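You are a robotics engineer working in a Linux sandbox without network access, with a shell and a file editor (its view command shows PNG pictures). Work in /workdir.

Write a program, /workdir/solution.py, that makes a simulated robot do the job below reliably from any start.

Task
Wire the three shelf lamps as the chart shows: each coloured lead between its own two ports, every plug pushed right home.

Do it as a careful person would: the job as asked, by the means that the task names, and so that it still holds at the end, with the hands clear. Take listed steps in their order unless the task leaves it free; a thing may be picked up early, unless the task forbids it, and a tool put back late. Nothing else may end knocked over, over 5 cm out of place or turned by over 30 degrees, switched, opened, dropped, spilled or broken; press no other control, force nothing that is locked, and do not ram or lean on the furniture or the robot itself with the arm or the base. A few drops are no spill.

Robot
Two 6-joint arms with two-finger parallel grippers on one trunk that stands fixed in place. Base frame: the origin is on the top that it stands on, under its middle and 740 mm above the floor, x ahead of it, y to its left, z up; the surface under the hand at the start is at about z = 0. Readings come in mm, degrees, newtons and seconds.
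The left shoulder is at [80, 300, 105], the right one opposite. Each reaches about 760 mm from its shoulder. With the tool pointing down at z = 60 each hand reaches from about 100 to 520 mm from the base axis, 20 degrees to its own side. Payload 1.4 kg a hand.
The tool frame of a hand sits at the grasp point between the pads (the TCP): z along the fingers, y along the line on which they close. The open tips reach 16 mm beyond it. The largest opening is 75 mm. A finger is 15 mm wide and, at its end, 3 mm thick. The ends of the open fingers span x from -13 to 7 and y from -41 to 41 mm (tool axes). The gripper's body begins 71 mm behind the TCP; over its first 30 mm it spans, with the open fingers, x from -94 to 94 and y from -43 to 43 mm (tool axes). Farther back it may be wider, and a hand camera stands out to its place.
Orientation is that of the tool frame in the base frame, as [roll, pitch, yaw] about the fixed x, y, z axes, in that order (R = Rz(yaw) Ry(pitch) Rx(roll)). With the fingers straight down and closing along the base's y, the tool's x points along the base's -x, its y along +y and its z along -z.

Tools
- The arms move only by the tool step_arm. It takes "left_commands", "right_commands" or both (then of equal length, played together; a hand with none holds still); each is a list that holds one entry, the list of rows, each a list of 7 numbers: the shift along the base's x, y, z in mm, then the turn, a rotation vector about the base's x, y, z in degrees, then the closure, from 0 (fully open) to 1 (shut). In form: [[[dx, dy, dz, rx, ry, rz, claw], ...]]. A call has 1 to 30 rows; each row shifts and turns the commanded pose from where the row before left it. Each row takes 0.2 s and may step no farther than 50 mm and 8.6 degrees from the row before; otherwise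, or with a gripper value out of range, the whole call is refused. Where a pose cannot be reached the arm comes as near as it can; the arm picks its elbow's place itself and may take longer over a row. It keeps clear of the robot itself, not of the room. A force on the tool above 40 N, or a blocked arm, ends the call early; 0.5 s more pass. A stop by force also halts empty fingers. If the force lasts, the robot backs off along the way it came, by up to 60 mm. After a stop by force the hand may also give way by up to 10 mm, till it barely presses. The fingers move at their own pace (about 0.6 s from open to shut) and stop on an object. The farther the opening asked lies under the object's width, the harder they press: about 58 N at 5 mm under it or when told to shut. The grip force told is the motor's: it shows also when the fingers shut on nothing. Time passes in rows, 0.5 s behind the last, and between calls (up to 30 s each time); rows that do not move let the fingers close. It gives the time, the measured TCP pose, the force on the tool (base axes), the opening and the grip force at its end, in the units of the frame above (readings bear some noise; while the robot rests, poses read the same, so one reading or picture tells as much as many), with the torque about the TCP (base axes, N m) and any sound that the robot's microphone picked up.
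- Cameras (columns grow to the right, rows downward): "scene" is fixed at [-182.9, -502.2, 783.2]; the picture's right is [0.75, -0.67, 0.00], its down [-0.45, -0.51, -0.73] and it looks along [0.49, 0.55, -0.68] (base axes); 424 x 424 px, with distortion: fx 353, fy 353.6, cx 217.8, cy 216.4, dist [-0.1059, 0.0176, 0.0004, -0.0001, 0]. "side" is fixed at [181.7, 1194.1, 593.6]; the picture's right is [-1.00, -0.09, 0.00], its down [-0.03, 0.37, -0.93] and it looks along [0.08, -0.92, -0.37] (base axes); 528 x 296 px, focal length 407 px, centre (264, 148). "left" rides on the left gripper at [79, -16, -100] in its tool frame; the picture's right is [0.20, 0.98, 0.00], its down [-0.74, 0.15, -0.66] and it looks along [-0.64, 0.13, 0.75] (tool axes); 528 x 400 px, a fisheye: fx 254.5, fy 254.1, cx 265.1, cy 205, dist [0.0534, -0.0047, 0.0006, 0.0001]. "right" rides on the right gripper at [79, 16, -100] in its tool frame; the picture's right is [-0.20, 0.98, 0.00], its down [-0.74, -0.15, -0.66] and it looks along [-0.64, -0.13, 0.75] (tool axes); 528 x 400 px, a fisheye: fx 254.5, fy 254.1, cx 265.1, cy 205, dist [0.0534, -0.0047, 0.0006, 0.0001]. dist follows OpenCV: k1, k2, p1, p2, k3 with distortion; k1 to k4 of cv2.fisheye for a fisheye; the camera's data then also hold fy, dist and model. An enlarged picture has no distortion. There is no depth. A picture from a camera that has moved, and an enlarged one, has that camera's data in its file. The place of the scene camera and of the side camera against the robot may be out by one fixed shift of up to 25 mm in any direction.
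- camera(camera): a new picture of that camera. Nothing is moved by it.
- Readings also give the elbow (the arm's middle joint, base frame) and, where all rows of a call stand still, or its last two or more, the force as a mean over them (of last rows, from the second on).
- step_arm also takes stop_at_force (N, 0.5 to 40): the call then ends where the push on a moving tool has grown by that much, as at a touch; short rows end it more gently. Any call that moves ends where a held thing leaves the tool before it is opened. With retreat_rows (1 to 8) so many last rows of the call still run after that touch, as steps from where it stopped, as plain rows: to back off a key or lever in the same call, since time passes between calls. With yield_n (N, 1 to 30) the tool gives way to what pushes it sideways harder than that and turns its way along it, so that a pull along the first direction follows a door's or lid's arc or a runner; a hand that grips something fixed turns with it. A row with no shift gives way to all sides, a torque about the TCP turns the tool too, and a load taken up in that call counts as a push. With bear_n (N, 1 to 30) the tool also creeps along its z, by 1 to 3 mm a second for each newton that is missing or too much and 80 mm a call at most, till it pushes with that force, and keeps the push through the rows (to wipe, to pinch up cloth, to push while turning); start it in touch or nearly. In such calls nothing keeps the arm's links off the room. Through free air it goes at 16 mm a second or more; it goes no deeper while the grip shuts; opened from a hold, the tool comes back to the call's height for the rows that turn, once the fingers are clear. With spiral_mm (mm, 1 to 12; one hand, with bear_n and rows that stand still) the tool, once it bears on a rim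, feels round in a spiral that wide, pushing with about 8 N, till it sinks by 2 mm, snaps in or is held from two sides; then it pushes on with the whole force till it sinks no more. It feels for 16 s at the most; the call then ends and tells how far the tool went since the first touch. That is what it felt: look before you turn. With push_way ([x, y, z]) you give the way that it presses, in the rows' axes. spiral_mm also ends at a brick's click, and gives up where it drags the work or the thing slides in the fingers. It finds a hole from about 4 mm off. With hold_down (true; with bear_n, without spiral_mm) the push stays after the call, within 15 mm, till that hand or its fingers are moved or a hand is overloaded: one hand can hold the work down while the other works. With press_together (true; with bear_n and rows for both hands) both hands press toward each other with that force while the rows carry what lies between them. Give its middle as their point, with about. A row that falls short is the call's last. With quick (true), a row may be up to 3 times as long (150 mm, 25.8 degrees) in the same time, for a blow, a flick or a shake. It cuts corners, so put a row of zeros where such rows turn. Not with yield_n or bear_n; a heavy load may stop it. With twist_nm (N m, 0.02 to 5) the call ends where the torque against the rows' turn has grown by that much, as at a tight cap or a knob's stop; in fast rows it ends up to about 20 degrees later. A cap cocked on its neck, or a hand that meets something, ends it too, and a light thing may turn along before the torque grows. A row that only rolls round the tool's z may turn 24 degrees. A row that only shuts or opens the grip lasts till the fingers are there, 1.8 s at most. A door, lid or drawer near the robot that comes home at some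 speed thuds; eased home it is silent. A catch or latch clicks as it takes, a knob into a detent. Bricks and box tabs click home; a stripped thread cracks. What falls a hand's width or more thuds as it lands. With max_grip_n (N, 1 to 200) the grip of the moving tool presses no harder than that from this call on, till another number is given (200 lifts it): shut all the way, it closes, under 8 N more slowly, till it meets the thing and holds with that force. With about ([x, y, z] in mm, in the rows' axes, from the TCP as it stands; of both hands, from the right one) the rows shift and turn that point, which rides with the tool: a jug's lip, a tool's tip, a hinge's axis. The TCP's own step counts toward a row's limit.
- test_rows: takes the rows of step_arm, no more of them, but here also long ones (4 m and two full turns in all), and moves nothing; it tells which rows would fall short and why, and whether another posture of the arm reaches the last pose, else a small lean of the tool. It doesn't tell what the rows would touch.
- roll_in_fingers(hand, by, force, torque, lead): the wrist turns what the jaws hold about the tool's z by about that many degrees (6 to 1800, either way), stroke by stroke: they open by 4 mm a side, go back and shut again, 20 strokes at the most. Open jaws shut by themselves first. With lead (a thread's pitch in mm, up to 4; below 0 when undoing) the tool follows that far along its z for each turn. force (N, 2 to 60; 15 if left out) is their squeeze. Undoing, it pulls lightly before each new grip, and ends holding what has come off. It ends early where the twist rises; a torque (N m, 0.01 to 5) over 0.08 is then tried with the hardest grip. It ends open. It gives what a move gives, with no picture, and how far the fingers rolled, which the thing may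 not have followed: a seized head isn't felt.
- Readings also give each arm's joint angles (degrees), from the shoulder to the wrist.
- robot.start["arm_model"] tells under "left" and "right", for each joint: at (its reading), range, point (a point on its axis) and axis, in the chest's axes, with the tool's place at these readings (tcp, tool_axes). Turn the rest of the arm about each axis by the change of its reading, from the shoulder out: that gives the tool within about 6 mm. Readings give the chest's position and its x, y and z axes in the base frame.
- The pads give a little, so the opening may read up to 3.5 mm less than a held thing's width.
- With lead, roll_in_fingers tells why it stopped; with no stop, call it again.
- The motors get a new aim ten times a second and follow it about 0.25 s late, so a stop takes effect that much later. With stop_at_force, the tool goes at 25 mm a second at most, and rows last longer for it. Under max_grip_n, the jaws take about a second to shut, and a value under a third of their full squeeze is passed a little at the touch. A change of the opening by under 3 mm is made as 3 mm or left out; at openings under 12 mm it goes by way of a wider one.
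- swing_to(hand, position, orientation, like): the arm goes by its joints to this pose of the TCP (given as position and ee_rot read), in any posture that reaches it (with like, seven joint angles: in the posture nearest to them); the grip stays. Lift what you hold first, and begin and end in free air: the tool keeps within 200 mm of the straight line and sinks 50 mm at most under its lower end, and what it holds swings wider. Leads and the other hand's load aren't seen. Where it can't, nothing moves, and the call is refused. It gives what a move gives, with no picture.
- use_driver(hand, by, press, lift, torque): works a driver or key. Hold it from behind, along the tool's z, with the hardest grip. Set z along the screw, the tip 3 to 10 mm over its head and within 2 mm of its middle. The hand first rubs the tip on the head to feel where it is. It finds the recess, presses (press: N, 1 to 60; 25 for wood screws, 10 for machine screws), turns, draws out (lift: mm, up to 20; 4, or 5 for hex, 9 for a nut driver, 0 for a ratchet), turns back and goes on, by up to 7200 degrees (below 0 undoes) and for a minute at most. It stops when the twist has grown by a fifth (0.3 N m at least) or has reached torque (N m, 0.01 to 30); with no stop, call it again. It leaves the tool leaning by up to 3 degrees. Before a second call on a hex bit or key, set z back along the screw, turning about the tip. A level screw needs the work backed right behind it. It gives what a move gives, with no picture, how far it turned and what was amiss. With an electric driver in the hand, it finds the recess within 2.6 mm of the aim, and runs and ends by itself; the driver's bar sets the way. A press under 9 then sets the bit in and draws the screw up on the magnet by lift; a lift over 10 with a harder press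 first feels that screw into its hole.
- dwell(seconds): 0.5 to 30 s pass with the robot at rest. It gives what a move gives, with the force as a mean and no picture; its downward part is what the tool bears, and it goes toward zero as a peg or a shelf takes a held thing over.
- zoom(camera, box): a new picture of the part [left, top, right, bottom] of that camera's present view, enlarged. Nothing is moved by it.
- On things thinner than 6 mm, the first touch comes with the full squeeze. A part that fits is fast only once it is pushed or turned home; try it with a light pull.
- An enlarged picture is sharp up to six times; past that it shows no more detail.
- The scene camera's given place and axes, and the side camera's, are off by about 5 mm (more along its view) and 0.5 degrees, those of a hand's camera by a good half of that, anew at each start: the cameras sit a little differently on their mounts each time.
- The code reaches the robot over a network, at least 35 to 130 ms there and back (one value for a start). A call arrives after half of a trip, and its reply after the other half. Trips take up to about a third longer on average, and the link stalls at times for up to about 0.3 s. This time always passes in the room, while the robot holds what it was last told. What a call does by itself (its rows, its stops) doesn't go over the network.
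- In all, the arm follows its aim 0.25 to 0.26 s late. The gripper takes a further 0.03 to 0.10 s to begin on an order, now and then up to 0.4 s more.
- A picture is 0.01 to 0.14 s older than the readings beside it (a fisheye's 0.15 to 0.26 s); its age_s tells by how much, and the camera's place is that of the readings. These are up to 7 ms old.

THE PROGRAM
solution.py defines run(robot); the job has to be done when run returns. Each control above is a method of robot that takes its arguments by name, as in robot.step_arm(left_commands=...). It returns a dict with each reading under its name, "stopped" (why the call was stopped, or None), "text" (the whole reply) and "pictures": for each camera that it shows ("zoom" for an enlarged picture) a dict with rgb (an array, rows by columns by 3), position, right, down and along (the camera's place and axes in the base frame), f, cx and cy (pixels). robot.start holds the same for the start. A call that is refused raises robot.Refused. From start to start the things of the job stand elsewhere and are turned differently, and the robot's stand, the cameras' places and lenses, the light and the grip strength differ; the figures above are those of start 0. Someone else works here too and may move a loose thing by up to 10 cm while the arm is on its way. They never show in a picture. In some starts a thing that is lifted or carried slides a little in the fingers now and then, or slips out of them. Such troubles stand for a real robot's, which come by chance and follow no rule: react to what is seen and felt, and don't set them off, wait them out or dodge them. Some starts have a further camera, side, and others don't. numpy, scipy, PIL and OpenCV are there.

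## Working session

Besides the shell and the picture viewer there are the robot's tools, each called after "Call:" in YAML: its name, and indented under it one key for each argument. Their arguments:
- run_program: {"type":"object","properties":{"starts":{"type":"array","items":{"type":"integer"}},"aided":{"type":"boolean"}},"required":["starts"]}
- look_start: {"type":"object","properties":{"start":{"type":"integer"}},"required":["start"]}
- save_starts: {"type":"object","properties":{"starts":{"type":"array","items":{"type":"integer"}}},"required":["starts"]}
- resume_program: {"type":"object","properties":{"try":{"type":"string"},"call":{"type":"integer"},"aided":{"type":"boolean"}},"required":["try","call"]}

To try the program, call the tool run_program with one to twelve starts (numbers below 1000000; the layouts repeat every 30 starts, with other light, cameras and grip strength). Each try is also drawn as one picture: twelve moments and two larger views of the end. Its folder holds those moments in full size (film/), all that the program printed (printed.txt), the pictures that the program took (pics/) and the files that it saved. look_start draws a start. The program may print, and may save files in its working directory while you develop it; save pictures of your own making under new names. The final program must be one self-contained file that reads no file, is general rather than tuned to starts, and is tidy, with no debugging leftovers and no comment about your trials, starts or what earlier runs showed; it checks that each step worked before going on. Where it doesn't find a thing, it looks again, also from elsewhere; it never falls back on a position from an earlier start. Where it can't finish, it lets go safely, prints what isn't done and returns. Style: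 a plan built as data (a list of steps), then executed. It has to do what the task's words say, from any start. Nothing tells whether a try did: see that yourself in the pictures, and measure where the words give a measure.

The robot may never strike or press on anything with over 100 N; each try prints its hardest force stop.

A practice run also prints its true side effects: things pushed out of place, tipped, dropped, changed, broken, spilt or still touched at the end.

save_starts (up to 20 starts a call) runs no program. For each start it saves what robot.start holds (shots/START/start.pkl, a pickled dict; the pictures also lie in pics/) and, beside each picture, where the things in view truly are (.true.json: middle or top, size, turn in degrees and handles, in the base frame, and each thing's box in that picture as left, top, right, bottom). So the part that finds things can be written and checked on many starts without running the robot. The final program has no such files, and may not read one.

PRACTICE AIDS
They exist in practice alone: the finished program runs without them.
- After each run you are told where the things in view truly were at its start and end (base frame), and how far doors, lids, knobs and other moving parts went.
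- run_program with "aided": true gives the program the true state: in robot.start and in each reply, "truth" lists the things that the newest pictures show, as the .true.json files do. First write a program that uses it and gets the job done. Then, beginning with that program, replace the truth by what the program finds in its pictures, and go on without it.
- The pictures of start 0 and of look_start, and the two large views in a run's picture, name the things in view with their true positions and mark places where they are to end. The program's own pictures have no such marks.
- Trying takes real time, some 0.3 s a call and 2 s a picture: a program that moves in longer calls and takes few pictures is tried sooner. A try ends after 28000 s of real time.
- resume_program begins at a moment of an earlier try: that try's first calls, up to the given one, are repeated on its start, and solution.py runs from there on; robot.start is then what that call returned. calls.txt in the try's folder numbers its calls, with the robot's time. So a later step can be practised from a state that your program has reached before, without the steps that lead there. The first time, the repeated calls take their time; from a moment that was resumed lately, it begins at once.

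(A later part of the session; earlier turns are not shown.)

Call:
run_program:
  starts: [816745,846104,116115,452259,315222,840185,547124,679833,426442,82424,214012,103792]
  aided: true

```text
start 816745: the program ran to its end; ended at 758 s after 398 calls; force stops 0; side effects: none; picture: runs/043_start816745/film.png
truly, at the start (base frame, mm): red lead middle [218.0, 63.0, 3.0]; red barrel plug middle [335.0, 100.0, 7.0], turned -94.0 degrees; red barrel plug middle [329.0, 10.0, 7.0], turned -94.0 degrees; blue lead middle [199.0, 268.0, 3.0]; blue barrel plug middle [321.0, 258.0, 7.0], turned -116.0 degrees; blue barrel plug middle [281.0, 177.0, 7.0], turned -116.0 degrees; yellow lead middle [217.0, -311.0, 3.0]; yellow barrel plug middle [314.0, -237.0, 7.0], turned -74.0 degrees; yellow barrel plug middle [338.0, -323.0, 7.0], turned -74.0 degrees; black lead middle [266.0, -165.0, 3.0]; black barrel plug middle [380.0, -120.0, 7.0], turned -90.0 degrees; black barrel plug middle [380.0, -210.0, 7.0], turned -90.0 degrees; orange lead middle [241.0, 19.0, 4.0]; orange barrel plug middle [358.0, 55.0, 7.0], turned -94.0 degrees; orange barrel plug middle [352.0, -35.0, 7.0], turned -94.0 degrees; wiring chart middle [640.0, 8.0, 178.0], turned -92.0 degrees
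truly, at the end (base frame, mm): red lead middle [314.0, 314.0, 17.0]; red barrel plug middle [427.0, 360.0, 34.0], turned -90.0 degrees; red barrel plug middle [427.0, 267.0, 34.0], turned -90.0 degrees; blue lead middle [322.0, 124.0, 16.0]; blue barrel plug middle [427.0, 223.0, 34.0], turned -90.0 degrees; blue barrel plug middle [427.0, 25.0, 34.0], turned -90.0 degrees; yellow lead middle [326.0, -130.0, 18.0]; yellow barrel plug middle [427.0, -15.0, 34.0], turned -90.0 degrees; yellow barrel plug middle [427.0, -200.0, 34.0], turned -91.0 degrees; black lead middle [319.0, 30.0, 16.0]; black barrel plug middle [427.0, 125.0, 34.0], turned -90.0 degrees; black barrel plug middle [427.0, -55.0, 34.0], turned -90.0 degrees; orange lead middle [329.0, -189.0, 16.0]; orange barrel plug middle [427.0, -95.0, 34.0], turned -90.0 degrees; orange barrel plug middle [427.0, -315.0, 34.0], turned -91.0 degrees
All ten plugs are in their ports and right home.

start 846104: the program ran to its end; ended at 1184 s after 635 calls; force stops 0; side effects: none; picture: runs/043_start846104/film.png
truly, at the start (base frame, mm): red lead middle [171.0, -20.0, 6.0]; red barrel plug middle [253.0, 76.0, 6.0], turned -56.0 degrees; red barrel plug middle [286.0, -3.0, 7.0], turned -61.0 degrees; blue lead middle [260.0, 141.0, 3.0]; blue barrel plug middle [371.0, 193.0, 7.0], turned -86.0 degrees; blue barrel plug middle [377.0, 103.0, 7.0], turned -86.0 degrees; yellow lead middle [224.0, -375.0, 3.0]; yellow barrel plug middle [346.0, -365.0, 7.0], turned -107.0 degrees; yellow barrel plug middle [320.0, -451.0, 7.0], turned -107.0 degrees; black lead middle [204.0, -88.0, 4.0]; black barrel plug middle [326.0, -79.0, 6.0], turned -108.0 degrees; black barrel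 plug middle [301.0, -165.0, 7.0], turned -107.0 degrees; orange lead middle [277.0, -86.0, 3.0]; orange barrel plug middle [397.0, -59.0, 7.0], turned -97.0 degrees; orange barrel plug middle [384.0, -148.0, 7.0], turned -99.0 degrees; wiring chart middle [651.0, -87.0, 178.0], turned -91.0 degrees
truly, at the end (base frame, mm): red lead middle [324.0, 182.0, 18.0]; red barrel plug middle [427.0, 260.0, 34.0], turned -90.0 degrees; red barrel plug middle [427.0, 167.0, 34.0], turned -89.0 degrees; blue lead middle [322.0, 37.0, 15.0]; blue barrel plug middle [427.0, 123.0, 34.0], turned -90.0 degrees; blue barrel plug middle [426.0, -74.0, 33.0], turned -93.0 degrees; yellow lead middle [321.0, -217.0, 28.0]; yellow barrel plug middle [426.0, -115.0, 35.0], turned -91.0 degrees; yellow barrel plug middle [427.0, -300.0, 34.0], turned -91.0 degrees; black lead middle [342.0, -64.0, 18.0]; black barrel plug middle [427.0, -156.0, 34.0], turned -88.0 degrees; black barrel plug middle [427.0, 25.0, 34.0], turned -90.0 degrees; orange lead middle [325.0, -303.0, 15.0]; orange barrel plug middle [427.0, -195.0, 34.0], turned -90.0 degrees; orange barrel plug middle [427.0, -415.0, 34.0], turned -91.0 degrees; wiring chart middle [651.0, -87.0, 178.0], turned -91.0 degrees
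Could not put the black plug into brass lamp: the black plug did not go into brass lamp.
Could not put the yellow plug into splitter 1: the yellow plug did not go into splitter 1.
Could not put the yellow plug into splitter 1: the fingers missed the cable.
All ten plugs are in their ports and right home.

start 116115: the program ran to its end; ended at 817 s after 461 calls; force stops 0; side effects: none; picture: runs/043_start116115/film.png
truly, at the start (base frame, mm): red lead middle [245.0, 94.0, 4.0]; red barrel plug middle [336.0, 174.0, 6.0], turned -69.0 degrees; red barrel plug middle [369.0, 91.0, 6.0], turned -73.0 degrees; blue lead middle [269.0, 349.0, 3.0]; blue barrel plug middle [390.0, 368.0, 7.0], turned -102.0 degrees; blue barrel plug middle [370.0, 280.0, 7.0], turned -102.0 degrees; yellow lead middle [261.0, -316.0, 3.0]; yellow barrel plug middle [381.0, -290.0, 7.0], turned -100.0 degrees; yellow barrel plug middle [366.0, -379.0, 7.0], turned -100.0 degrees; black lead middle [212.0, -125.0, 3.0]; black barrel plug middle [334.0, -112.0, 7.0], turned -106.0 degrees; black barrel plug middle [310.0, -199.0, 7.0], turned -106.0 degrees; orange lead middle [239.0, 5.0, 4.0]; orange barrel plug middle [359.0, 25.0, 6.0], turned -100.0 degrees; orange barrel plug middle [341.0, -62.0, 7.0], turned -102.0 degrees; wiring chart middle [642.0, 59.0, 178.0], turned -91.0 degrees
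truly, at the end (base frame, mm): red lead middle [316.0, 252.0, 16.0]; red barrel plug middle [427.0, 310.0, 34.0], turned -90.0 degrees; red barrel plug middle [427.0, 217.0, 34.0], turned -89.0 degrees; blue lead middle [321.0, 73.0, 17.0]; blue barrel plug middle [427.0, 173.0, 34.0], turned -90.0 degrees; blue barrel plug middle [427.0, -25.0, 34.0], turned -90.0 degrees; yellow lead middle [320.0, -157.0, 16.0]; yellow barrel plug middle [427.0, -65.0, 34.0], turned -90.0 degrees; yellow barrel plug middle [427.0, -250.0, 34.0], turned -90.0 degrees; black lead middle [320.0, -16.0, 16.0]; black barrel plug middle [427.0, 75.0, 34.0], turned -90.0 degrees; black barrel plug middle [427.0, -105.0, 34.0], turned -90.0 degrees; orange lead middle [325.0, -252.0, 16.0]; orange barrel plug middle [427.0, -145.0, 34.0], turned -90.0 degrees; orange barrel plug middle [427.0, -365.0, 34.0], turned -90.0 degrees; wiring chart middle [642.0, 59.0, 178.0], turned -91.0 degrees
All ten plugs are in their ports and right home.

start 452259: the program ran to its end; ended at 873 s after 459 calls; force stops 0; side effects: none; picture: runs/043_start452259/film.png
truly, at the start (base frame, mm): red lead middle [165.0, -2.0, 4.0]; red barrel plug middle [280.0, 40.0, 7.0], turned -91.0 degrees; red barrel plug middle [278.0, -50.0, 7.0], turned -93.0 degrees; blue lead middle [259.0, 104.0, 3.0]; blue barrel plug middle [354.0, 181.0, 7.0], turned -73.0 degrees; blue barrel plug middle [381.0, 95.0, 7.0], turned -73.0 degrees; yellow lead middle [201.0, -392.0, 3.0]; yellow barrel plug middle [323.0, -378.0, 7.0], turned -105.0 degrees; yellow barrel plug middle [300.0, -465.0, 7.0], turned -105.0 degrees; black lead middle [235.0, -97.0, 4.0]; black barrel plug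 middle [361.0, -81.0, 6.0], turned -109.0 degrees; black barrel plug middle [331.0, -166.0, 7.0], turned -110.0 degrees; orange lead middle [258.0, -80.0, 3.0]; orange barrel plug middle [372.0, -35.0, 7.0], turned -90.0 degrees; orange barrel plug middle [372.0, -125.0, 7.0], turned -90.0 degrees; wiring chart middle [645.0, -14.0, 178.0], turned -93.0 degrees
truly, at the end (base frame, mm): red lead middle [328.0, 175.0, 16.0]; red barrel plug middle [427.0, 260.0, 34.0], turned -90.0 degrees; red barrel plug middle [427.0, 167.0, 34.0], turned -90.0 degrees; blue lead middle [322.0, 29.0, 16.0]; blue barrel plug middle [427.0, 123.0, 34.0], turned -91.0 degrees; blue barrel plug middle [427.0, -75.0, 34.0], turned -90.0 degrees; yellow lead middle [320.0, -204.0, 18.0]; yellow barrel plug middle [427.0, -115.0, 34.0], turned -90.0 degrees; yellow barrel plug middle [427.0, -300.0, 34.0], turned -90.0 degrees; black lead middle [335.0, -95.0, 18.0]; black barrel plug middle [427.0, 25.0, 34.0], turned -90.0 degrees; black barrel plug middle [427.0, -156.0, 34.0], turned -88.0 degrees; orange lead middle [362.0, -260.0, 26.0]; orange barrel plug middle [426.0, -195.0, 33.0], turned -91.0 degrees; orange barrel plug middle [427.0, -414.0, 34.0], turned -93.0 degrees
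All ten plugs are in their ports and right home.

start 315222: the program ran to its end; ended at 876 s after 486 calls; force stops 0; side effects: none; picture: runs/043_start315222/film.png
truly, at the start (base frame, mm): red lead middle [196.0, 175.0, 3.0]; red barrel plug middle [318.0, 157.0, 7.0], turned -117.0 degrees; red barrel plug middle [272.0, 80.0, 7.0], turned -121.0 degrees; blue lead middle [285.0, 258.0, 3.0]; blue barrel plug middle [398.0, 304.0, 7.0], turned -89.0 degrees; blue barrel plug middle [400.0, 214.0, 7.0], turned -89.0 degrees; yellow lead middle [180.0, -211.0, 3.0]; yellow barrel plug middle [303.0, -215.0, 7.0], turned -110.0 degrees; yellow barrel plug middle [267.0, -297.0, 7.0], turned -113.0 degrees; black lead middle [135.0, -106.0, 4.0]; black barrel plug middle [238.0, -40.0, 7.0], turned -81.0 degrees; black barrel plug middle [255.0, -129.0, 6.0], turned -78.0 degrees; orange lead middle [253.0, -59.0, 3.0]; orange barrel plug middle [360.0, 1.0, 7.0], turned -82.0 degrees; orange barrel plug middle [372.0, -88.0, 7.0], turned -82.0 degrees; wiring chart middle [645.0, -74.0, 178.0], turned -89.0 degrees
truly, at the end (base frame, mm): red lead middle [320.0, 241.0, 17.0]; red barrel plug middle [427.0, 310.0, 34.0], turned -90.0 degrees; red barrel plug middle [427.0, 217.0, 34.0], turned -90.0 degrees; blue lead middle [327.0, 94.0, 16.0]; blue barrel plug middle [427.0, 173.0, 34.0], turned -90.0 degrees; blue barrel plug middle [427.0, -25.0, 34.0], turned -91.0 degrees; yellow lead middle [324.0, -175.0, 18.0]; yellow barrel plug middle [427.0, -65.0, 34.0], turned -90.0 degrees; yellow barrel plug middle [427.0, -250.0, 34.0], turned -90.0 degrees; black lead middle [327.0, -40.0, 17.0]; black barrel plug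 middle [427.0, 75.0, 34.0], turned -90.0 degrees; black barrel plug middle [427.0, -105.0, 34.0], turned -89.0 degrees; orange lead middle [334.0, -229.0, 19.0]; orange barrel plug middle [427.0, -145.0, 34.0], turned -90.0 degrees; orange barrel plug middle [427.0, -365.0, 34.0], turned -91.0 degrees
Could not put the black plug into brass lamp: the black plug did not go into brass lamp.
All ten plugs are in their ports and right home.

start 840185: the program ran to its end; ended at 684 s after 368 calls; force stops 0; side effects: none; picture: runs/043_start840185/film.png
truly, at the start (base frame, mm): red lead middle [225.0, 195.0, 3.0]; red barrel plug middle [347.0, 208.0, 7.0], turned -106.0 degrees; red barrel plug middle [323.0, 121.0, 7.0], turned -106.0 degrees; blue lead middle [253.0, 351.0, 3.0]; blue barrel plug middle [354.0, 419.0, 7.0], turned -78.0 degrees; blue barrel plug middle [373.0, 331.0, 7.0], turned -78.0 degrees; yellow lead middle [196.0, -237.0, 5.0]; yellow barrel plug middle [313.0, -266.0, 7.0], turned -126.0 degrees; yellow barrel plug middle [264.0, -341.0, 6.0], turned -125.0 degrees; black lead middle [214.0, -181.0, 3.0]; black barrel plug middle [315.0, -114.0, 7.0], turned -77.0 degrees; black barrel plug middle [336.0, -202.0, 7.0], turned -79.0 degrees; orange lead middle [242.0, -49.0, 3.0]; orange barrel plug middle [339.0, 26.0, 7.0], turned -74.0 degrees; orange barrel plug middle [364.0, -61.0, 7.0], turned -74.0 degrees; wiring chart middle [632.0, -1.0, 178.0], turned -92.0 degrees
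truly, at the end (base frame, mm): red lead middle [319.0, 291.0, 16.0]; red barrel plug middle [427.0, 360.0, 34.0], turned -90.0 degrees; red barrel plug middle [427.0, 267.0, 33.0], turned -89.0 degrees; blue lead middle [327.0, 145.0, 16.0]; blue barrel plug middle [427.0, 223.0, 34.0], turned -90.0 degrees; blue barrel plug middle [427.0, 25.0, 33.0], turned -91.0 degrees; yellow lead middle [320.0, -106.0, 17.0]; yellow barrel plug middle [427.0, -15.0, 34.0], turned -90.0 degrees; yellow barrel plug middle [427.0, -200.0, 34.0], turned -91.0 degrees; black lead middle [322.0, 21.0, 15.0]; black barrel plug middle [427.0, 125.0, 33.0], turned -90.0 degrees; black barrel plug middle [427.0, -55.0, 34.0], turned -90.0 degrees; orange lead middle [342.0, -173.0, 19.0]; orange barrel plug middle [427.0, -95.0, 34.0], turned -90.0 degrees; orange barrel plug middle [427.0, -315.0, 34.0], turned -91.0 degrees
All ten plugs are in their ports and right home.

start 547124: the program ran to its end; ended at 1385 s after 721 calls; force stops 1, the hardest at 40 N; side effects: none; picture: runs/043_start547124/film.png
truly, at the start (base frame, mm): red lead middle [171.0, -20.0, 6.0]; red barrel plug middle [253.0, 76.0, 6.0], turned -56.0 degrees; red barrel plug middle [286.0, -3.0, 7.0], turned -61.0 degrees; blue lead middle [260.0, 141.0, 3.0]; blue barrel plug middle [371.0, 193.0, 7.0], turned -86.0 degrees; blue barrel plug middle [377.0, 103.0, 7.0], turned -86.0 degrees; yellow lead middle [224.0, -375.0, 3.0]; yellow barrel plug middle [346.0, -365.0, 7.0], turned -107.0 degrees; yellow barrel plug middle [320.0, -451.0, 7.0], turned -107.0 degrees; black lead middle [204.0, -88.0, 4.0]; black barrel plug middle [326.0, -79.0, 6.0], turned -108.0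 degrees; black barrel plug middle [301.0, -165.0, 7.0], turned -107.0 degrees; orange lead middle [277.0, -86.0, 3.0]; orange barrel plug middle [397.0, -59.0, 7.0], turned -97.0 degrees; orange barrel plug middle [384.0, -148.0, 7.0], turned -99.0 degrees; wiring chart middle [651.0, -87.0, 178.0], turned -91.0 degrees
truly, at the end (base frame, mm): red lead middle [315.0, 199.0, 17.0]; red barrel plug middle [427.0, 260.0, 34.0], turned -89.0 degrees; red barrel plug middle [427.0, 167.0, 34.0], turned -90.0 degrees; blue lead middle [321.0, 18.0, 18.0]; blue barrel plug middle [426.0, 123.0, 34.0], turned -89.0 degrees; blue barrel plug middle [426.0, -75.0, 34.0], turned -90.0 degrees; yellow lead middle [327.0, -230.0, 17.0]; yellow barrel plug middle [427.0, -115.0, 34.0], turned -90.0 degrees; yellow barrel plug middle [427.0, -300.0, 33.0], turned -90.0 degrees; black lead middle [343.0, -63.0, 23.0]; black barrel plug middle [427.0, -155.0, 34.0], turned -92.0 degrees; black barrel plug middle [427.0, 25.0, 34.0], turned -89.0 degrees; orange lead middle [328.0, -289.0, 15.0]; orange barrel plug middle [427.0, -195.0, 34.0], turned -90.0 degrees; orange barrel plug middle [427.0, -415.0, 34.0], turned -91.0 degrees; wiring chart middle [651.0, -87.0, 178.0], turned -91.0 degrees
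Could not put the black plug into brass lamp: the black plug did not go into brass lamp.
Could not put the blue plug into dimmer out: the fingers did not get down to the lead.
Could not put the blue plug into dimmer out: the fingers did not get down to the lead.
Could not put the black plug into brass lamp: the black plug did not go into brass lamp.
Could not check brass lamp: the right arm was stopped (stopped in row 4 (right hand): the force on the tool passed its limit at 40 N (the readings are from after the stop); the commanded pose is now the measured one).
Not done: power out, dimmer in, dimmer out, brass lamp, splitter in, splitter 1, splitter 2, splitter 3, white lamp, green lamp.

start 679833: the program ran to its end; ended at 1048 s after 587 calls; force stops 0; side effects: none; picture: runs/043_start679833/film.png
truly, at the start (base frame, mm): red lead middle [182.0, 2.0, 3.0]; red barrel plug middle [244.0, 108.0, 7.0], turned -52.0 degrees; red barrel plug middle [299.0, 37.0, 7.0], turned -52.0 degrees; blue lead middle [194.0, 309.0, 3.0]; blue barrel plug middle [284.0, 392.0, 7.0], turned -69.0 degrees; blue barrel plug middle [316.0, 308.0, 7.0], turned -69.0 degrees; yellow lead middle [215.0, -366.0, 3.0]; yellow barrel plug middle [309.0, -287.0, 7.0], turned -72.0 degrees; yellow barrel plug middle [337.0, -373.0, 7.0], turned -72.0 degrees; black lead middle [238.0, -217.0, 3.0]; black barrel plug middle [333.0, -140.0, 7.0], turned -72.0 degrees; black barrel plug middle [360.0, -226.0, 7.0], turned -72.0 degrees; orange lead middle [267.0, -31.0, 6.0]; orange barrel plug middle [374.0, 30.0, 7.0], turned -85.0 degrees; orange barrel plug middle [382.0, -59.0, 7.0], turned -85.0 degrees; wiring chart middle [638.0, 67.0, 178.0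], turned -86.0 degrees
truly, at the end (base frame, mm): red lead middle [331.0, 298.0, 19.0]; red barrel plug middle [427.0, 267.0, 34.0], turned -90.0 degrees; red barrel plug middle [427.0, 360.0, 34.0], turned -90.0 degrees; blue lead middle [322.0, 123.0, 15.0]; blue barrel plug middle [427.0, 223.0, 34.0], turned -90.0 degrees; blue barrel plug middle [427.0, 25.0, 34.0], turned -90.0 degrees; yellow lead middle [320.0, -107.0, 17.0]; yellow barrel plug middle [427.0, -15.0, 34.0], turned -90.0 degrees; yellow barrel plug middle [427.0, -200.0, 34.0], turned -91.0 degrees; black lead middle [321.0, 20.0, 16.0]; black barrel plug middle [427.0, 125.0, 34.0], turned -90.0 degrees; black barrel plug middle [427.0, -55.0, 34.0], turned -90.0 degrees; orange lead middle [329.0, -188.0, 18.0]; orange barrel plug middle [426.0, -94.0, 34.0], turned -92.0 degrees; orange barrel plug middle [427.0, -315.0, 34.0], turned -90.0 degrees; wiring chart middle [638.0, 67.0, 178.0], turned -86.0 degrees
Could not put the blue plug into splitter in: the blue plug did not go into splitter in.
All ten plugs are in their ports and right home.

start 426442: the program ran to its end; ended at 761 s after 416 calls; force stops 0; side effects: none; picture: runs/043_start426442/film.png
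truly, at the start (base frame, mm): red lead middle [200.0, 278.0, 4.0]; red barrel plug middle [322.0, 279.0, 7.0], turned -110.0 degrees; red barrel plug middle [291.0, 194.0, 7.0], turned -112.0 degrees; blue lead middle [230.0, 353.0, 3.0]; blue barrel plug middle [336.0, 414.0, 7.0], turned -81.0 degrees; blue barrel plug middle [350.0, 325.0, 7.0], turned -82.0 degrees; yellow lead middle [135.0, -97.0, 3.0]; yellow barrel plug middle [256.0, -76.0, 7.0], turned -102.0 degrees; yellow barrel plug middle [238.0, -165.0, 7.0], turned -102.0 degrees; black lead middle [261.0, -96.0, 3.0]; black barrel plug middle [383.0, -91.0, 7.0], turned -109.0 degrees; black barrel plug middle [355.0, -176.0, 7.0], turned -109.0 degrees; orange lead middle [224.0, 37.0, 3.0]; orange barrel plug middle [343.0, 67.0, 7.0], turned -97.0 degrees; orange barrel plug middle [331.0, -23.0, 7.0], turned -97.0 degrees; wiring chart middle [641.0, 167.0, 178.0], turned -88.0 degrees
truly, at the end (base frame, mm): red lead middle [319.0, 341.0, 18.0]; red barrel plug middle [427.0, 410.0, 34.0], turned -90.0 degrees; red barrel plug middle [427.0, 317.0, 34.0], turned -90.0 degrees; blue lead middle [327.0, 195.0, 16.0]; blue barrel plug middle [427.0, 273.0, 34.0], turned -90.0 degrees; blue barrel plug middle [427.0, 75.0, 34.0], turned -90.0 degrees; yellow lead middle [348.0, -65.0, 22.0]; yellow barrel plug middle [427.0, 35.0, 34.0], turned -90.0 degrees; yellow barrel plug middle [427.0, -150.0, 34.0], turned -91.0 degrees; black lead middle [333.0, 54.0, 22.0]; black barrel plug middle [427.0, 175.0, 34.0], turned -89.0 degrees; black barrel plug middle [427.0, -5.0, 34.0], turned -90.0 degrees; orange lead middle [327.0, -143.0, 16.0]; orange barrel plug middle [427.0, -45.0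, 34.0], turned -90.0 degrees; orange barrel plug middle [427.0, -265.0, 34.0], turned -91.0 degrees; wiring chart middle [641.0, 167.0, 178.0], turned -88.0 degrees
All ten plugs are in their ports and right home.

start 82424: the program ran to its end; ended at 950 s after 510 calls; force stops 0; side effects: none; picture: runs/043_start82424/film.png
truly, at the start (base frame, mm): red lead middle [171.0, -20.0, 6.0]; red barrel plug middle [253.0, 76.0, 6.0], turned -56.0 degrees; red barrel plug middle [286.0, -3.0, 7.0], turned -61.0 degrees; blue lead middle [260.0, 141.0, 3.0]; blue barrel plug middle [371.0, 193.0, 7.0], turned -86.0 degrees; blue barrel plug middle [377.0, 103.0, 7.0], turned -86.0 degrees; yellow lead middle [224.0, -375.0, 3.0]; yellow barrel plug middle [346.0, -365.0, 7.0], turned -107.0 degrees; yellow barrel plug middle [320.0, -451.0, 7.0], turned -107.0 degrees; black lead middle [204.0, -88.0, 4.0]; black barrel plug middle [326.0, -79.0, 6.0], turned -108.0 degrees; black barrel plug middle [301.0, -165.0, 7.0], turned -107.0 degrees; orange lead middle [277.0, -86.0, 3.0]; orange barrel plug middle [397.0, -59.0, 7.0], turned -97.0 degrees; orange barrel plug middle [384.0, -148.0, 7.0], turned -99.0 degrees; wiring chart middle [651.0, -87.0, 178.0], turned -91.0 degrees
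truly, at the end (base frame, mm): red lead middle [315.0, 212.0, 15.0]; red barrel plug middle [427.0, 260.0, 34.0], turned -90.0 degrees; red barrel plug middle [427.0, 167.0, 33.0], turned -89.0 degrees; blue lead middle [321.0, 23.0, 17.0]; blue barrel plug middle [427.0, 123.0, 34.0], turned -90.0 degrees; blue barrel plug middle [427.0, -75.0, 34.0], turned -90.0 degrees; yellow lead middle [326.0, -229.0, 18.0]; yellow barrel plug middle [427.0, -115.0, 34.0], turned -90.0 degrees; yellow barrel plug middle [427.0, -300.0, 34.0], turned -91.0 degrees; black lead middle [343.0, -64.0, 18.0]; black barrel plug middle [427.0, -155.0, 34.0], turned -91.0 degrees; black barrel plug middle [427.0, 25.0, 34.0], turned -89.0 degrees; orange lead middle [329.0, -288.0, 15.0]; orange barrel plug middle [427.0, -195.0, 34.0], turned -90.0 degrees; orange barrel plug middle [427.0, -415.0, 34.0], turned -91.0 degrees; wiring chart middle [651.0, -87.0, 178.0], turned -91.0 degrees
Could not put the blue plug into dimmer out: the fingers did not get down to the lead.
Could not put the blue plug into dimmer out: the fingers did not get down to the lead.
All ten plugs are in their ports and right home.

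start 214012: the program ran to its end; ended at 789 s after 439 calls; force stops 0; side effects: none; picture: runs/043_start214012/film.png
truly, at the start (base frame, mm): red lead middle [200.0, 278.0, 4.0]; red barrel plug middle [322.0, 279.0, 7.0], turned -110.0 degrees; red barrel plug middle [291.0, 194.0, 7.0], turned -112.0 degrees; blue lead middle [230.0, 353.0, 3.0]; blue barrel plug middle [336.0, 414.0, 7.0], turned -81.0 degrees; blue barrel plug middle [350.0, 325.0, 7.0], turned -82.0 degrees; yellow lead middle [135.0, -97.0, 3.0]; yellow barrel plug middle [256.0, -76.0, 7.0], turned -102.0 degrees; yellow barrel plug middle [238.0, -165.0, 7.0], turned -102.0 degrees; black lead middle [261.0, -96.0, 3.0]; black barrel plug middle [383.0, -91.0, 7.0], turned -109.0 degrees; black barrel plug middle [355.0, -176.0, 7.0], turned -109.0 degrees; orange lead middle [224.0, 37.0, 3.0]; orange barrel plug middle [343.0, 67.0, 7.0], turned -97.0 degrees; orange barrel plug middle [331.0, -23.0, 7.0], turned -97.0 degrees; wiring chart middle [641.0, 167.0, 178.0], turned -88.0 degrees
truly, at the end (base frame, mm): red lead middle [315.0, 359.0, 17.0]; red barrel plug middle [427.0, 410.0, 34.0], turned -90.0 degrees; red barrel plug middle [427.0, 317.0, 34.0], turned -90.0 degrees; blue lead middle [322.0, 177.0, 15.0]; blue barrel plug middle [427.0, 273.0, 34.0], turned -90.0 degrees; blue barrel plug middle [427.0, 75.0, 34.0], turned -90.0 degrees; yellow lead middle [328.0, -80.0, 20.0]; yellow barrel plug middle [427.0, 35.0, 34.0], turned -90.0 degrees; yellow barrel plug middle [427.0, -150.0, 34.0], turned -90.0 degrees; black lead middle [335.0, 51.0, 16.0]; black barrel plug middle [427.0, 175.0, 34.0], turned -89.0 degrees; black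 barrel plug middle [427.0, -5.0, 34.0], turned -88.0 degrees; orange lead middle [329.0, -136.0, 17.0]; orange barrel plug middle [427.0, -45.0, 34.0], turned -90.0 degrees; orange barrel plug middle [427.0, -264.0, 34.0], turned -92.0 degrees; wiring chart middle [641.0, 167.0, 178.0], turned -88.0 degrees
Could not put the yellow plug into splitter 1: the fingers did not shut on the yellow plug alone.
All ten plugs are in their ports and right home.

start 103792: the program ran to its end; ended at 911 s after 484 calls; force stops 0; side effects: none; picture: runs/043_start103792/film.png
truly, at the start (base frame, mm): red lead middle [200.0, 278.0, 4.0]; red barrel plug middle [322.0, 279.0, 7.0], turned -110.0 degrees; red barrel plug middle [291.0, 194.0, 7.0], turned -112.0 degrees; blue lead middle [230.0, 353.0, 3.0]; blue barrel plug middle [336.0, 414.0, 7.0], turned -81.0 degrees; blue barrel plug middle [350.0, 325.0, 7.0], turned -82.0 degrees; yellow lead middle [135.0, -97.0, 3.0]; yellow barrel plug middle [256.0, -76.0, 7.0], turned -102.0 degrees; yellow barrel plug middle [238.0, -165.0, 7.0], turned -102.0 degrees; black lead middle [261.0, -96.0, 3.0]; black barrel plug middle [383.0, -91.0, 7.0], turned -109.0 degrees; black barrel plug middle [355.0, -176.0, 7.0], turned -109.0 degrees; orange lead middle [224.0, 37.0, 3.0]; orange barrel plug middle [343.0, 67.0, 7.0], turned -97.0 degrees; orange barrel plug middle [331.0, -23.0, 7.0], turned -97.0 degrees; wiring chart middle [641.0, 167.0, 178.0], turned -88.0 degrees
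truly, at the end (base frame, mm): red lead middle [315.0, 359.0, 16.0]; red barrel plug middle [427.0, 410.0, 34.0], turned -90.0 degrees; red barrel plug middle [427.0, 317.0, 34.0], turned -90.0 degrees; blue lead middle [321.0, 177.0, 15.0]; blue barrel plug middle [427.0, 273.0, 33.0], turned -89.0 degrees; blue barrel plug middle [427.0, 75.0, 34.0], turned -90.0 degrees; yellow lead middle [329.0, -67.0, 22.0]; yellow barrel plug middle [427.0, 35.0, 34.0], turned -89.0 degrees; yellow barrel plug middle [427.0, -150.0, 33.0], turned -91.0 degrees; black lead middle [335.0, 51.0, 18.0]; black barrel plug middle [427.0, 175.0, 34.0], turned -89.0 degrees; black barrel plug middle [427.0, -5.0, 34.0], turned -90.0 degrees; orange lead middle [338.0, -126.0, 21.0]; orange barrel plug middle [427.0, -45.0, 34.0], turned -90.0 degrees; orange barrel plug middle [427.0, -264.0, 34.0], turned -92.0 degrees; wiring chart middle [641.0, 167.0, 178.0], turned -88.0 degrees
Could not put the yellow plug into splitter 1: the yellow plug did not go into splitter 1.
Could not put the yellow plug into white lamp: the fingers did not shut on the yellow plug alone.
All ten plugs are in their ports and right home.
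```

```bash
cd /workdir; cat dev/hs2.log; L=runs/043_start547124/log.txt; grep -n '==\|!!' $L | cut -c1-130 | head -50; tail -40 $L | cut -c1-190
```

```text
coloured 40
(4, 0, 0) | lateral>1.5: 0.00 x>3: 0.05 unsure 0.00 | lateral>1.5: 0.00 x>3: 0.05 unsure 0.00
(-4, 0, 0) | lateral>1.5: 0.00 x>3: 0.03 unsure 0.00 | lateral>1.5: 0.00 x>3: 0.05 unsure 0.00
(8, 0, 0) | lateral>1.5: 0.00 x>3: 1.00 unsure 0.00 | lateral>1.5: 0.03 x>3: 1.00 unsure 0.00
(-8, 0, 0) | lateral>1.5: 0.00 x>3: 0.93 unsure 0.00 | lateral>1.5: 0.00 x>3: 0.93 unsure 0.00
(0, 3, 0) | lateral>1.5: 0.00 x>3: 0.00 unsure 0.00 | lateral>1.5: 0.00 x>3: 0.00 unsure 0.00
(0, -3, 0) | lateral>1.5: 0.03 x>3: 0.00 unsure 0.00 | lateral>1.5: 0.05 x>3: 0.00 unsure 0.00
(0, 0, 10) | lateral>1.5: 0.05 x>3: 0.00 unsure 0.00 | lateral>1.5: 0.05 x>3: 0.00 unsure 0.00
(0, 0, -10) | lateral>1.5: 0.00 x>3: 0.00 unsure 0.00 | lateral>1.5: 0.00 x>3: 0.00 unsure 0.00
(0, 0, 18) | lateral>1.5: 0.68 x>3: 0.15 unsure 0.00 | lateral>1.5: 0.68 x>3: 0.10 unsure 0.00
(0, 0, -18) | lateral>1.5: 0.05 x>3: 0.03 unsure 0.00 | lateral>1.5: 0.05 x>3: 0.03 unsure 0.00
black 25
(4, 0, 0) | lateral>1.5: 0.04 x>3: 0.00 unsure 0.00 | lateral>1.5: 0.00 x>3: 0.00 unsure 0.00
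(-4, 0, 0) | lateral>1.5: 0.00 x>3: 0.04 unsure 0.04 | lateral>1.5: 0.00 x>3: 0.04 unsure 0.00
(8, 0, 0) | lateral>1.5: 0.04 x>3: 0.76 unsure 0.04 | lateral>1.5: 0.08 x>3: 0.72 unsure 0.00
(-8, 0, 0) | lateral>1.5: 0.12 x>3: 0.48 unsure 0.04 | lateral>1.5: 0.16 x>3: 0.52 unsure 0.00
(0, 3, 0) | lateral>1.5: 0.00 x>3: 0.00 unsure 0.00 | lateral>1.5: 0.00 x>3: 0.00 unsure 0.00
(0, -3, 0) | lateral>1.5: 0.12 x>3: 0.00 unsure 0.04 | lateral>1.5: 0.04 x>3: 0.00 unsure 0.00
(0, 0, 10) | lateral>1.5: 0.36 x>3: 0.48 unsure 0.08 | lateral>1.5: 0.12 x>3: 0.12 unsure 0.00
(0, 0, -10) | lateral>1.5: 0.32 x>3: 0.36 unsure 0.20 | lateral>1.5: 0.04 x>3: 0.04 unsure 0.00
(0, 0, 18) | lateral>1.5: 1.00 x>3: 0.08 unsure 0.00 | lateral>1.5: 0.28 x>3: 0.80 unsure 0.00
(0, 0, -18) | lateral>1.5: 0.80 x>3: 0.20 unsure 0.24 | lateral>1.5: 0.16 x>3: 0.28 unsure 0.00
1:    0 c0 == find the board with the left hand
4:    6 c3 == look over the left side
16:   20 c11 == find the board with the right hand
19:   30 c15 == look over the right side
31:   44 c23 == read the chart
36:   50 c26 == put the orange plug into green lamp
64:   92 c51 == put the orange plug into splitter 3
99:  146 c81 == put the red plug into power out
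128:  194 c108 == put the red plug into dimmer in
157:  242 c134 == put the black plug into brass lamp
248:  403 c218 !! the black plug did not go into brass lamp
250:  410 c222 == put the blue plug into splitter in
280:  478 c255 == put the blue plug into dimmer out
344:  617 c325 !! the fingers did not get down to the lead
346:  620 c327 == put the blue plug into dimmer out
359:  660 c343 !! the fingers did not get down to the lead
361:  663 c345 == put the yellow plug into splitter 1
395:  722 c378 == put the yellow plug into white lamp
427:  783 c408 == put the blue plug into dimmer out
498:  945 c486 == put the black plug into brass lamp
560: 1041 c538 !! the black plug did not go into brass lamp
562: 1047 c542 == put the black plug into splitter 2
611: 1158 c593 == put the black plug into brass lamp
656: 1238 c636 == check green lamp
665: 1253 c643 == check white lamp
670: 1256 c646 == check splitter 3
675: 1259 c649 == check splitter 2
678: 1259 c650 == check splitter 1
683: 1263 c653 == check splitter in
690: 1274 c658 == check brass lamp
697: 1283 c662 !! the right arm was stopped (stopped in row 4 (right hand): the force on the tool passed its limit at 40 N (the re
699: 1283 c662 == check brass lamp
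708: 1292 c668 == check dimmer out
713: 1304 c672 == check dimmer in
740: 1347 c698 == check power out
765: 1382 c720 == take the hands away
 1317 c683   fix [ 1.9 -0.2 -0.7 -0.2 -0.2 -0. ] 0.86 0
 1317 c683     pic 207w
 1317 c684     pic 208s
 1317 c684   check dimmer in True (np.float64(0.39), np.float64(-0.6), np.float64(1.0)) [  2.8 -91.6 193.2] [426.0]
 1319 c685     ~ l [-16.1 225.6 131.6] F [-8.9, 1.2, -5.6] ['left hand out of reach, approached as far as the arm can: row 1 (row 1: joint 4 at its end (1 is at the shoulder); short by 4.0 m
 1319 c685   way back 5
 1325 c688   fix [ 0.5 -1.1 -0.2 -0.5 -0.2 -0.2] 0.8 0
 1325 c688     pic 209w
 1338 c693   down [ 0.4  1.8 -2.3]
 1338 c694     pic 210g
 1338 c694   between [ 1.3  0.7 -0.9 -0.2  0.4  1.9] 0.89
 1341 c695   shut 11.2
 1344 c696     ~ l [-21.2 243.1  45.3] F [2.9, -1.0, 1.3] ['stopped in row 11 (left hand): the arm was blocked; the commanded pose is now the measured one']
 1344 c696   pressed [  2.9 243.3  34.6] False 0 29
 1347 c698 == check power out
 1353 c700   fix [-1.2  1.9  0.2  0.2  0.2 -0. ] 0.86 0
 1353 c700     pic 211w
 1353 c701     pic 212s
 1353 c701   check power out False (np.float64(1.51), np.float64(-1.7), np.float64(1.0)) [  4.3  -0.1 264.2] [425.0]
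 1356 c703   fix [ 2.1  1.3 -0.5  0.4 -0.7 -0.4] 0.89 0
 1356 c703     pic 213w
 1356 c704     pic 214s
 1356 c704   check power out False (np.float64(1.07), np.float64(-1.8), np.float64(1.0)) [  1.5  -2.1 186.7] [425.0]
 1360 c706   fix [ 0.8 -0.3 -0.6 -0.1 -0.  -0.3] 0.85 0
 1360 c706     pic 215w
 1360 c707     pic 216s
 1360 c707   check power out False (np.float64(1.64), np.float64(-1.7), np.float64(1.0)) [  6.8 -62.4 182.4] [425.0]
 1363 c709   fix [ 0.6  1.1 -0.2  0.5 -0.2  0.3] 0.87 0
 1363 c709     pic 217w
 1363 c710     pic 218s
 1363 c710   check power out True (np.float64(1.3), np.float64(-1.3), np.float64(1.0)) [  5.8 -94.  183. ] [425.0]
 1368 c712   fix [-0.4  0.1  0.1 -0.5  0.1 -0.2] 0.85 0
 1368 c712     pic 219w
 1375 c715   down [ 0.1  1.2 -0.8]
 1375 c716     pic 220g
 1375 c716   between [-1.7  0.1  0.1 -0.   0.2  3.2] 1.0
 1377 c717   shut 11.5
 1379 c718     ~ l [-21.8 336.2  46.6] F [3.7, -1.1, 0.1] ['stopped in row 11 (left hand): the arm was blocked; the commanded pose is now the measured one']
 1379 c718   pressed [ -0.4 336.6  35.5] False 0 29
 1382 c720 == take the hands away
```

```bash
cd /workdir; L=runs/043_start547124/log.txt; sed -n 683,707p $L | grep -v pic | cut -c1-260; echo; sed -n 157,248p $L | grep -v 'fix\|pic\|seen\|line\|test' | cut -c1-170
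```

```text
 1263 c653 == check splitter in
 1263 c654   check splitter in False (np.float64(0.21), np.float64(0.4), np.float64(0.76)) [ -1.8 -36.2 267.4] [426.0]
 1274 c657   fix [ 3.1 -7.8 -1.  -0.5  0.5  0.9] 0.59 0
 1274 c658   check splitter in True (np.float64(10.54), np.float64(-3.1), np.float64(0.52)) [   9.2 -116.7  185. ] [426.0]
 1274 c658 == check brass lamp
 1278 c659     ~ r [ 60.7  54.  174.7] F [-11.4, -6.1, -9.1] 
 1278 c660   fix [-0.1 -3.6 -0.8  0.4  1.4 -1. ] 0.16 0
 1278 c661   check brass lamp False None [  37.5 -159.   188.5] [427.0]
 1283 c662     ~ r [ 91.8  78.4 128.3] F [-7.9, -3.7, -6.0] ['stopped in row 4 (right hand): the force on the tool passed its limit at 40 N (the readings are from after the stop); the commanded pose is now the measured one']
 1283 c662 !! the right arm was stopped (stopped in row 4 (right hand): the force on the tool passed its limit at 40 N (the readings are from after the stop); the commanded pose is now the measured one)
 1283 c662 plan brass lamp dimmer out dimmer in power out
 1283 c662 == check brass lamp
 1286 c664   fix [-2.8 -0.1  1.7  0.5  0.7 -1.1] 0.19 0
 1286 c665   check brass lamp False None [  11.3 -172.2  190.4] [427.0]
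 1292 c667   fix [ 0.9 -1.2 -0.8 -0.2 -0.5 -0.6] 0.74 0
 1292 c668   check brass lamp False (np.float64(-0.19), np.float64(-0.5), np.float64(0.97)) [  4.6 -61.5 189.6] [427.0]

  242 c134 == put the black plug into brass lamp
  247 c138   top [-124.9  -99.4] -34 0.26 700 321
  250 c142   top [ -99.  -128.2] -12 0.75 939 507
  250 c142   pinch Pinch(along=22, gap=20, tips=2.5, side=0) 12.0 12.0
  250 c144   grasp ('right', (Pinch(along=22, gap=20, tips=2.5, side=0), 41, 0, True))
  263 c151   hover [ 0.1 -0.8 -0.  -0.   0.   1. ] 0.71
  270 c154   down [ 0.2 -1.8  0.2]
  270 c155   between [ 3.9  0.2  3.1  0.1 -8.3 -1.7] 0.76
  273 c156   shut 11.2
  273 c156   draw out [ 4.1 19.6  0. ]
  276 c159   hold [-0.2  0.2  0.  -0.  -0.1  0.5] 0.75 0
  284 c163   hold [ 0.8 -0.7  2.9  0.1 -9.4 -1.4] 0.86 0
  284 c163   lay [-100.   70.] 0 2 1
  297 c170   top [-90.4  69. ] 9 0.79 378 0
  297 c170   pinch Pinch(along=22, gap=28.0, tips=2.5, side=0) 2.0 2.0
  297 c170   grasp ('right', (Pinch(along=22, gap=28.0, tips=2.5, side=0), 41, 0, True))
  308 c175   hover [-0.5 -0.2 -0.  -0.   0.   0.4] 0.64
  315 c178   down [ 1.5 -1.4  0.5]
  315 c179   between [ 0.8 -1.6 -0.3  0.  -0.  -0.4] 0.78
  319 c180   shut 11.5
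  321 c182   hold [ 3.4  1.  -0.5  0.   0.2  2.4] 0.79 0
  327 c186   hold [-0.6 -0.   0.1 -0.  -0.2 -0.5] 0.95 0
  347 c193     ~ r [-37.5  99.1  47.5] F [-14.5, -5.3, -0.7] 
  347 c193   touch [-5.3 -0.9  0.4]
  348 c194     ~ r [-32.1  94.3  45.9] F [-28.6, -4.8, -1.6] 
  350 c195   pressed [ -7.5 103.6  29.4] False 0 24
  351 c198   hold [ 1.8 -0.1 -0.5  0.  -0.7  1.2] 0.86 0
  370 c204   touch [-1.  -1.8  0.5]
  372 c205     ~ r [-29.8  93.5  49.4] F [-27.2, -6.2, -1.7] 
  373 c206   pressed [ -3.7 101.7  32. ] False 0 24
  378 c207     ~ r [-31.8 103.   35.1] F [0.4, 3.8, -0.1] ['stopped in row 20 (right hand): the arm was blocked (hand on something outside); the commanded pose is now the
  378 c207   pressed [  1.6 101.1  20.2] False 5 25
  380 c210   hold [-1.8 -0.4 -0.2  0.   0.5 -1.5] 0.91 0
  394 c214   touch [ 2.8 -3.1  4.9]
  395 c215     ~ r [-24.5  91.6  54.5] F [-27.0, -6.4, -2.1] 
  397 c216   pressed [-1.7 96.3 33.7] False 0 24
  402 c217     ~ r [-22.1  86.7  51. ] F [-21.7, 7.5, 3.3] 
  403 c218   pressed [ 1.4 92.  31. ] False 5 25
  403 c218 !! the black plug did not go into brass lamp
```

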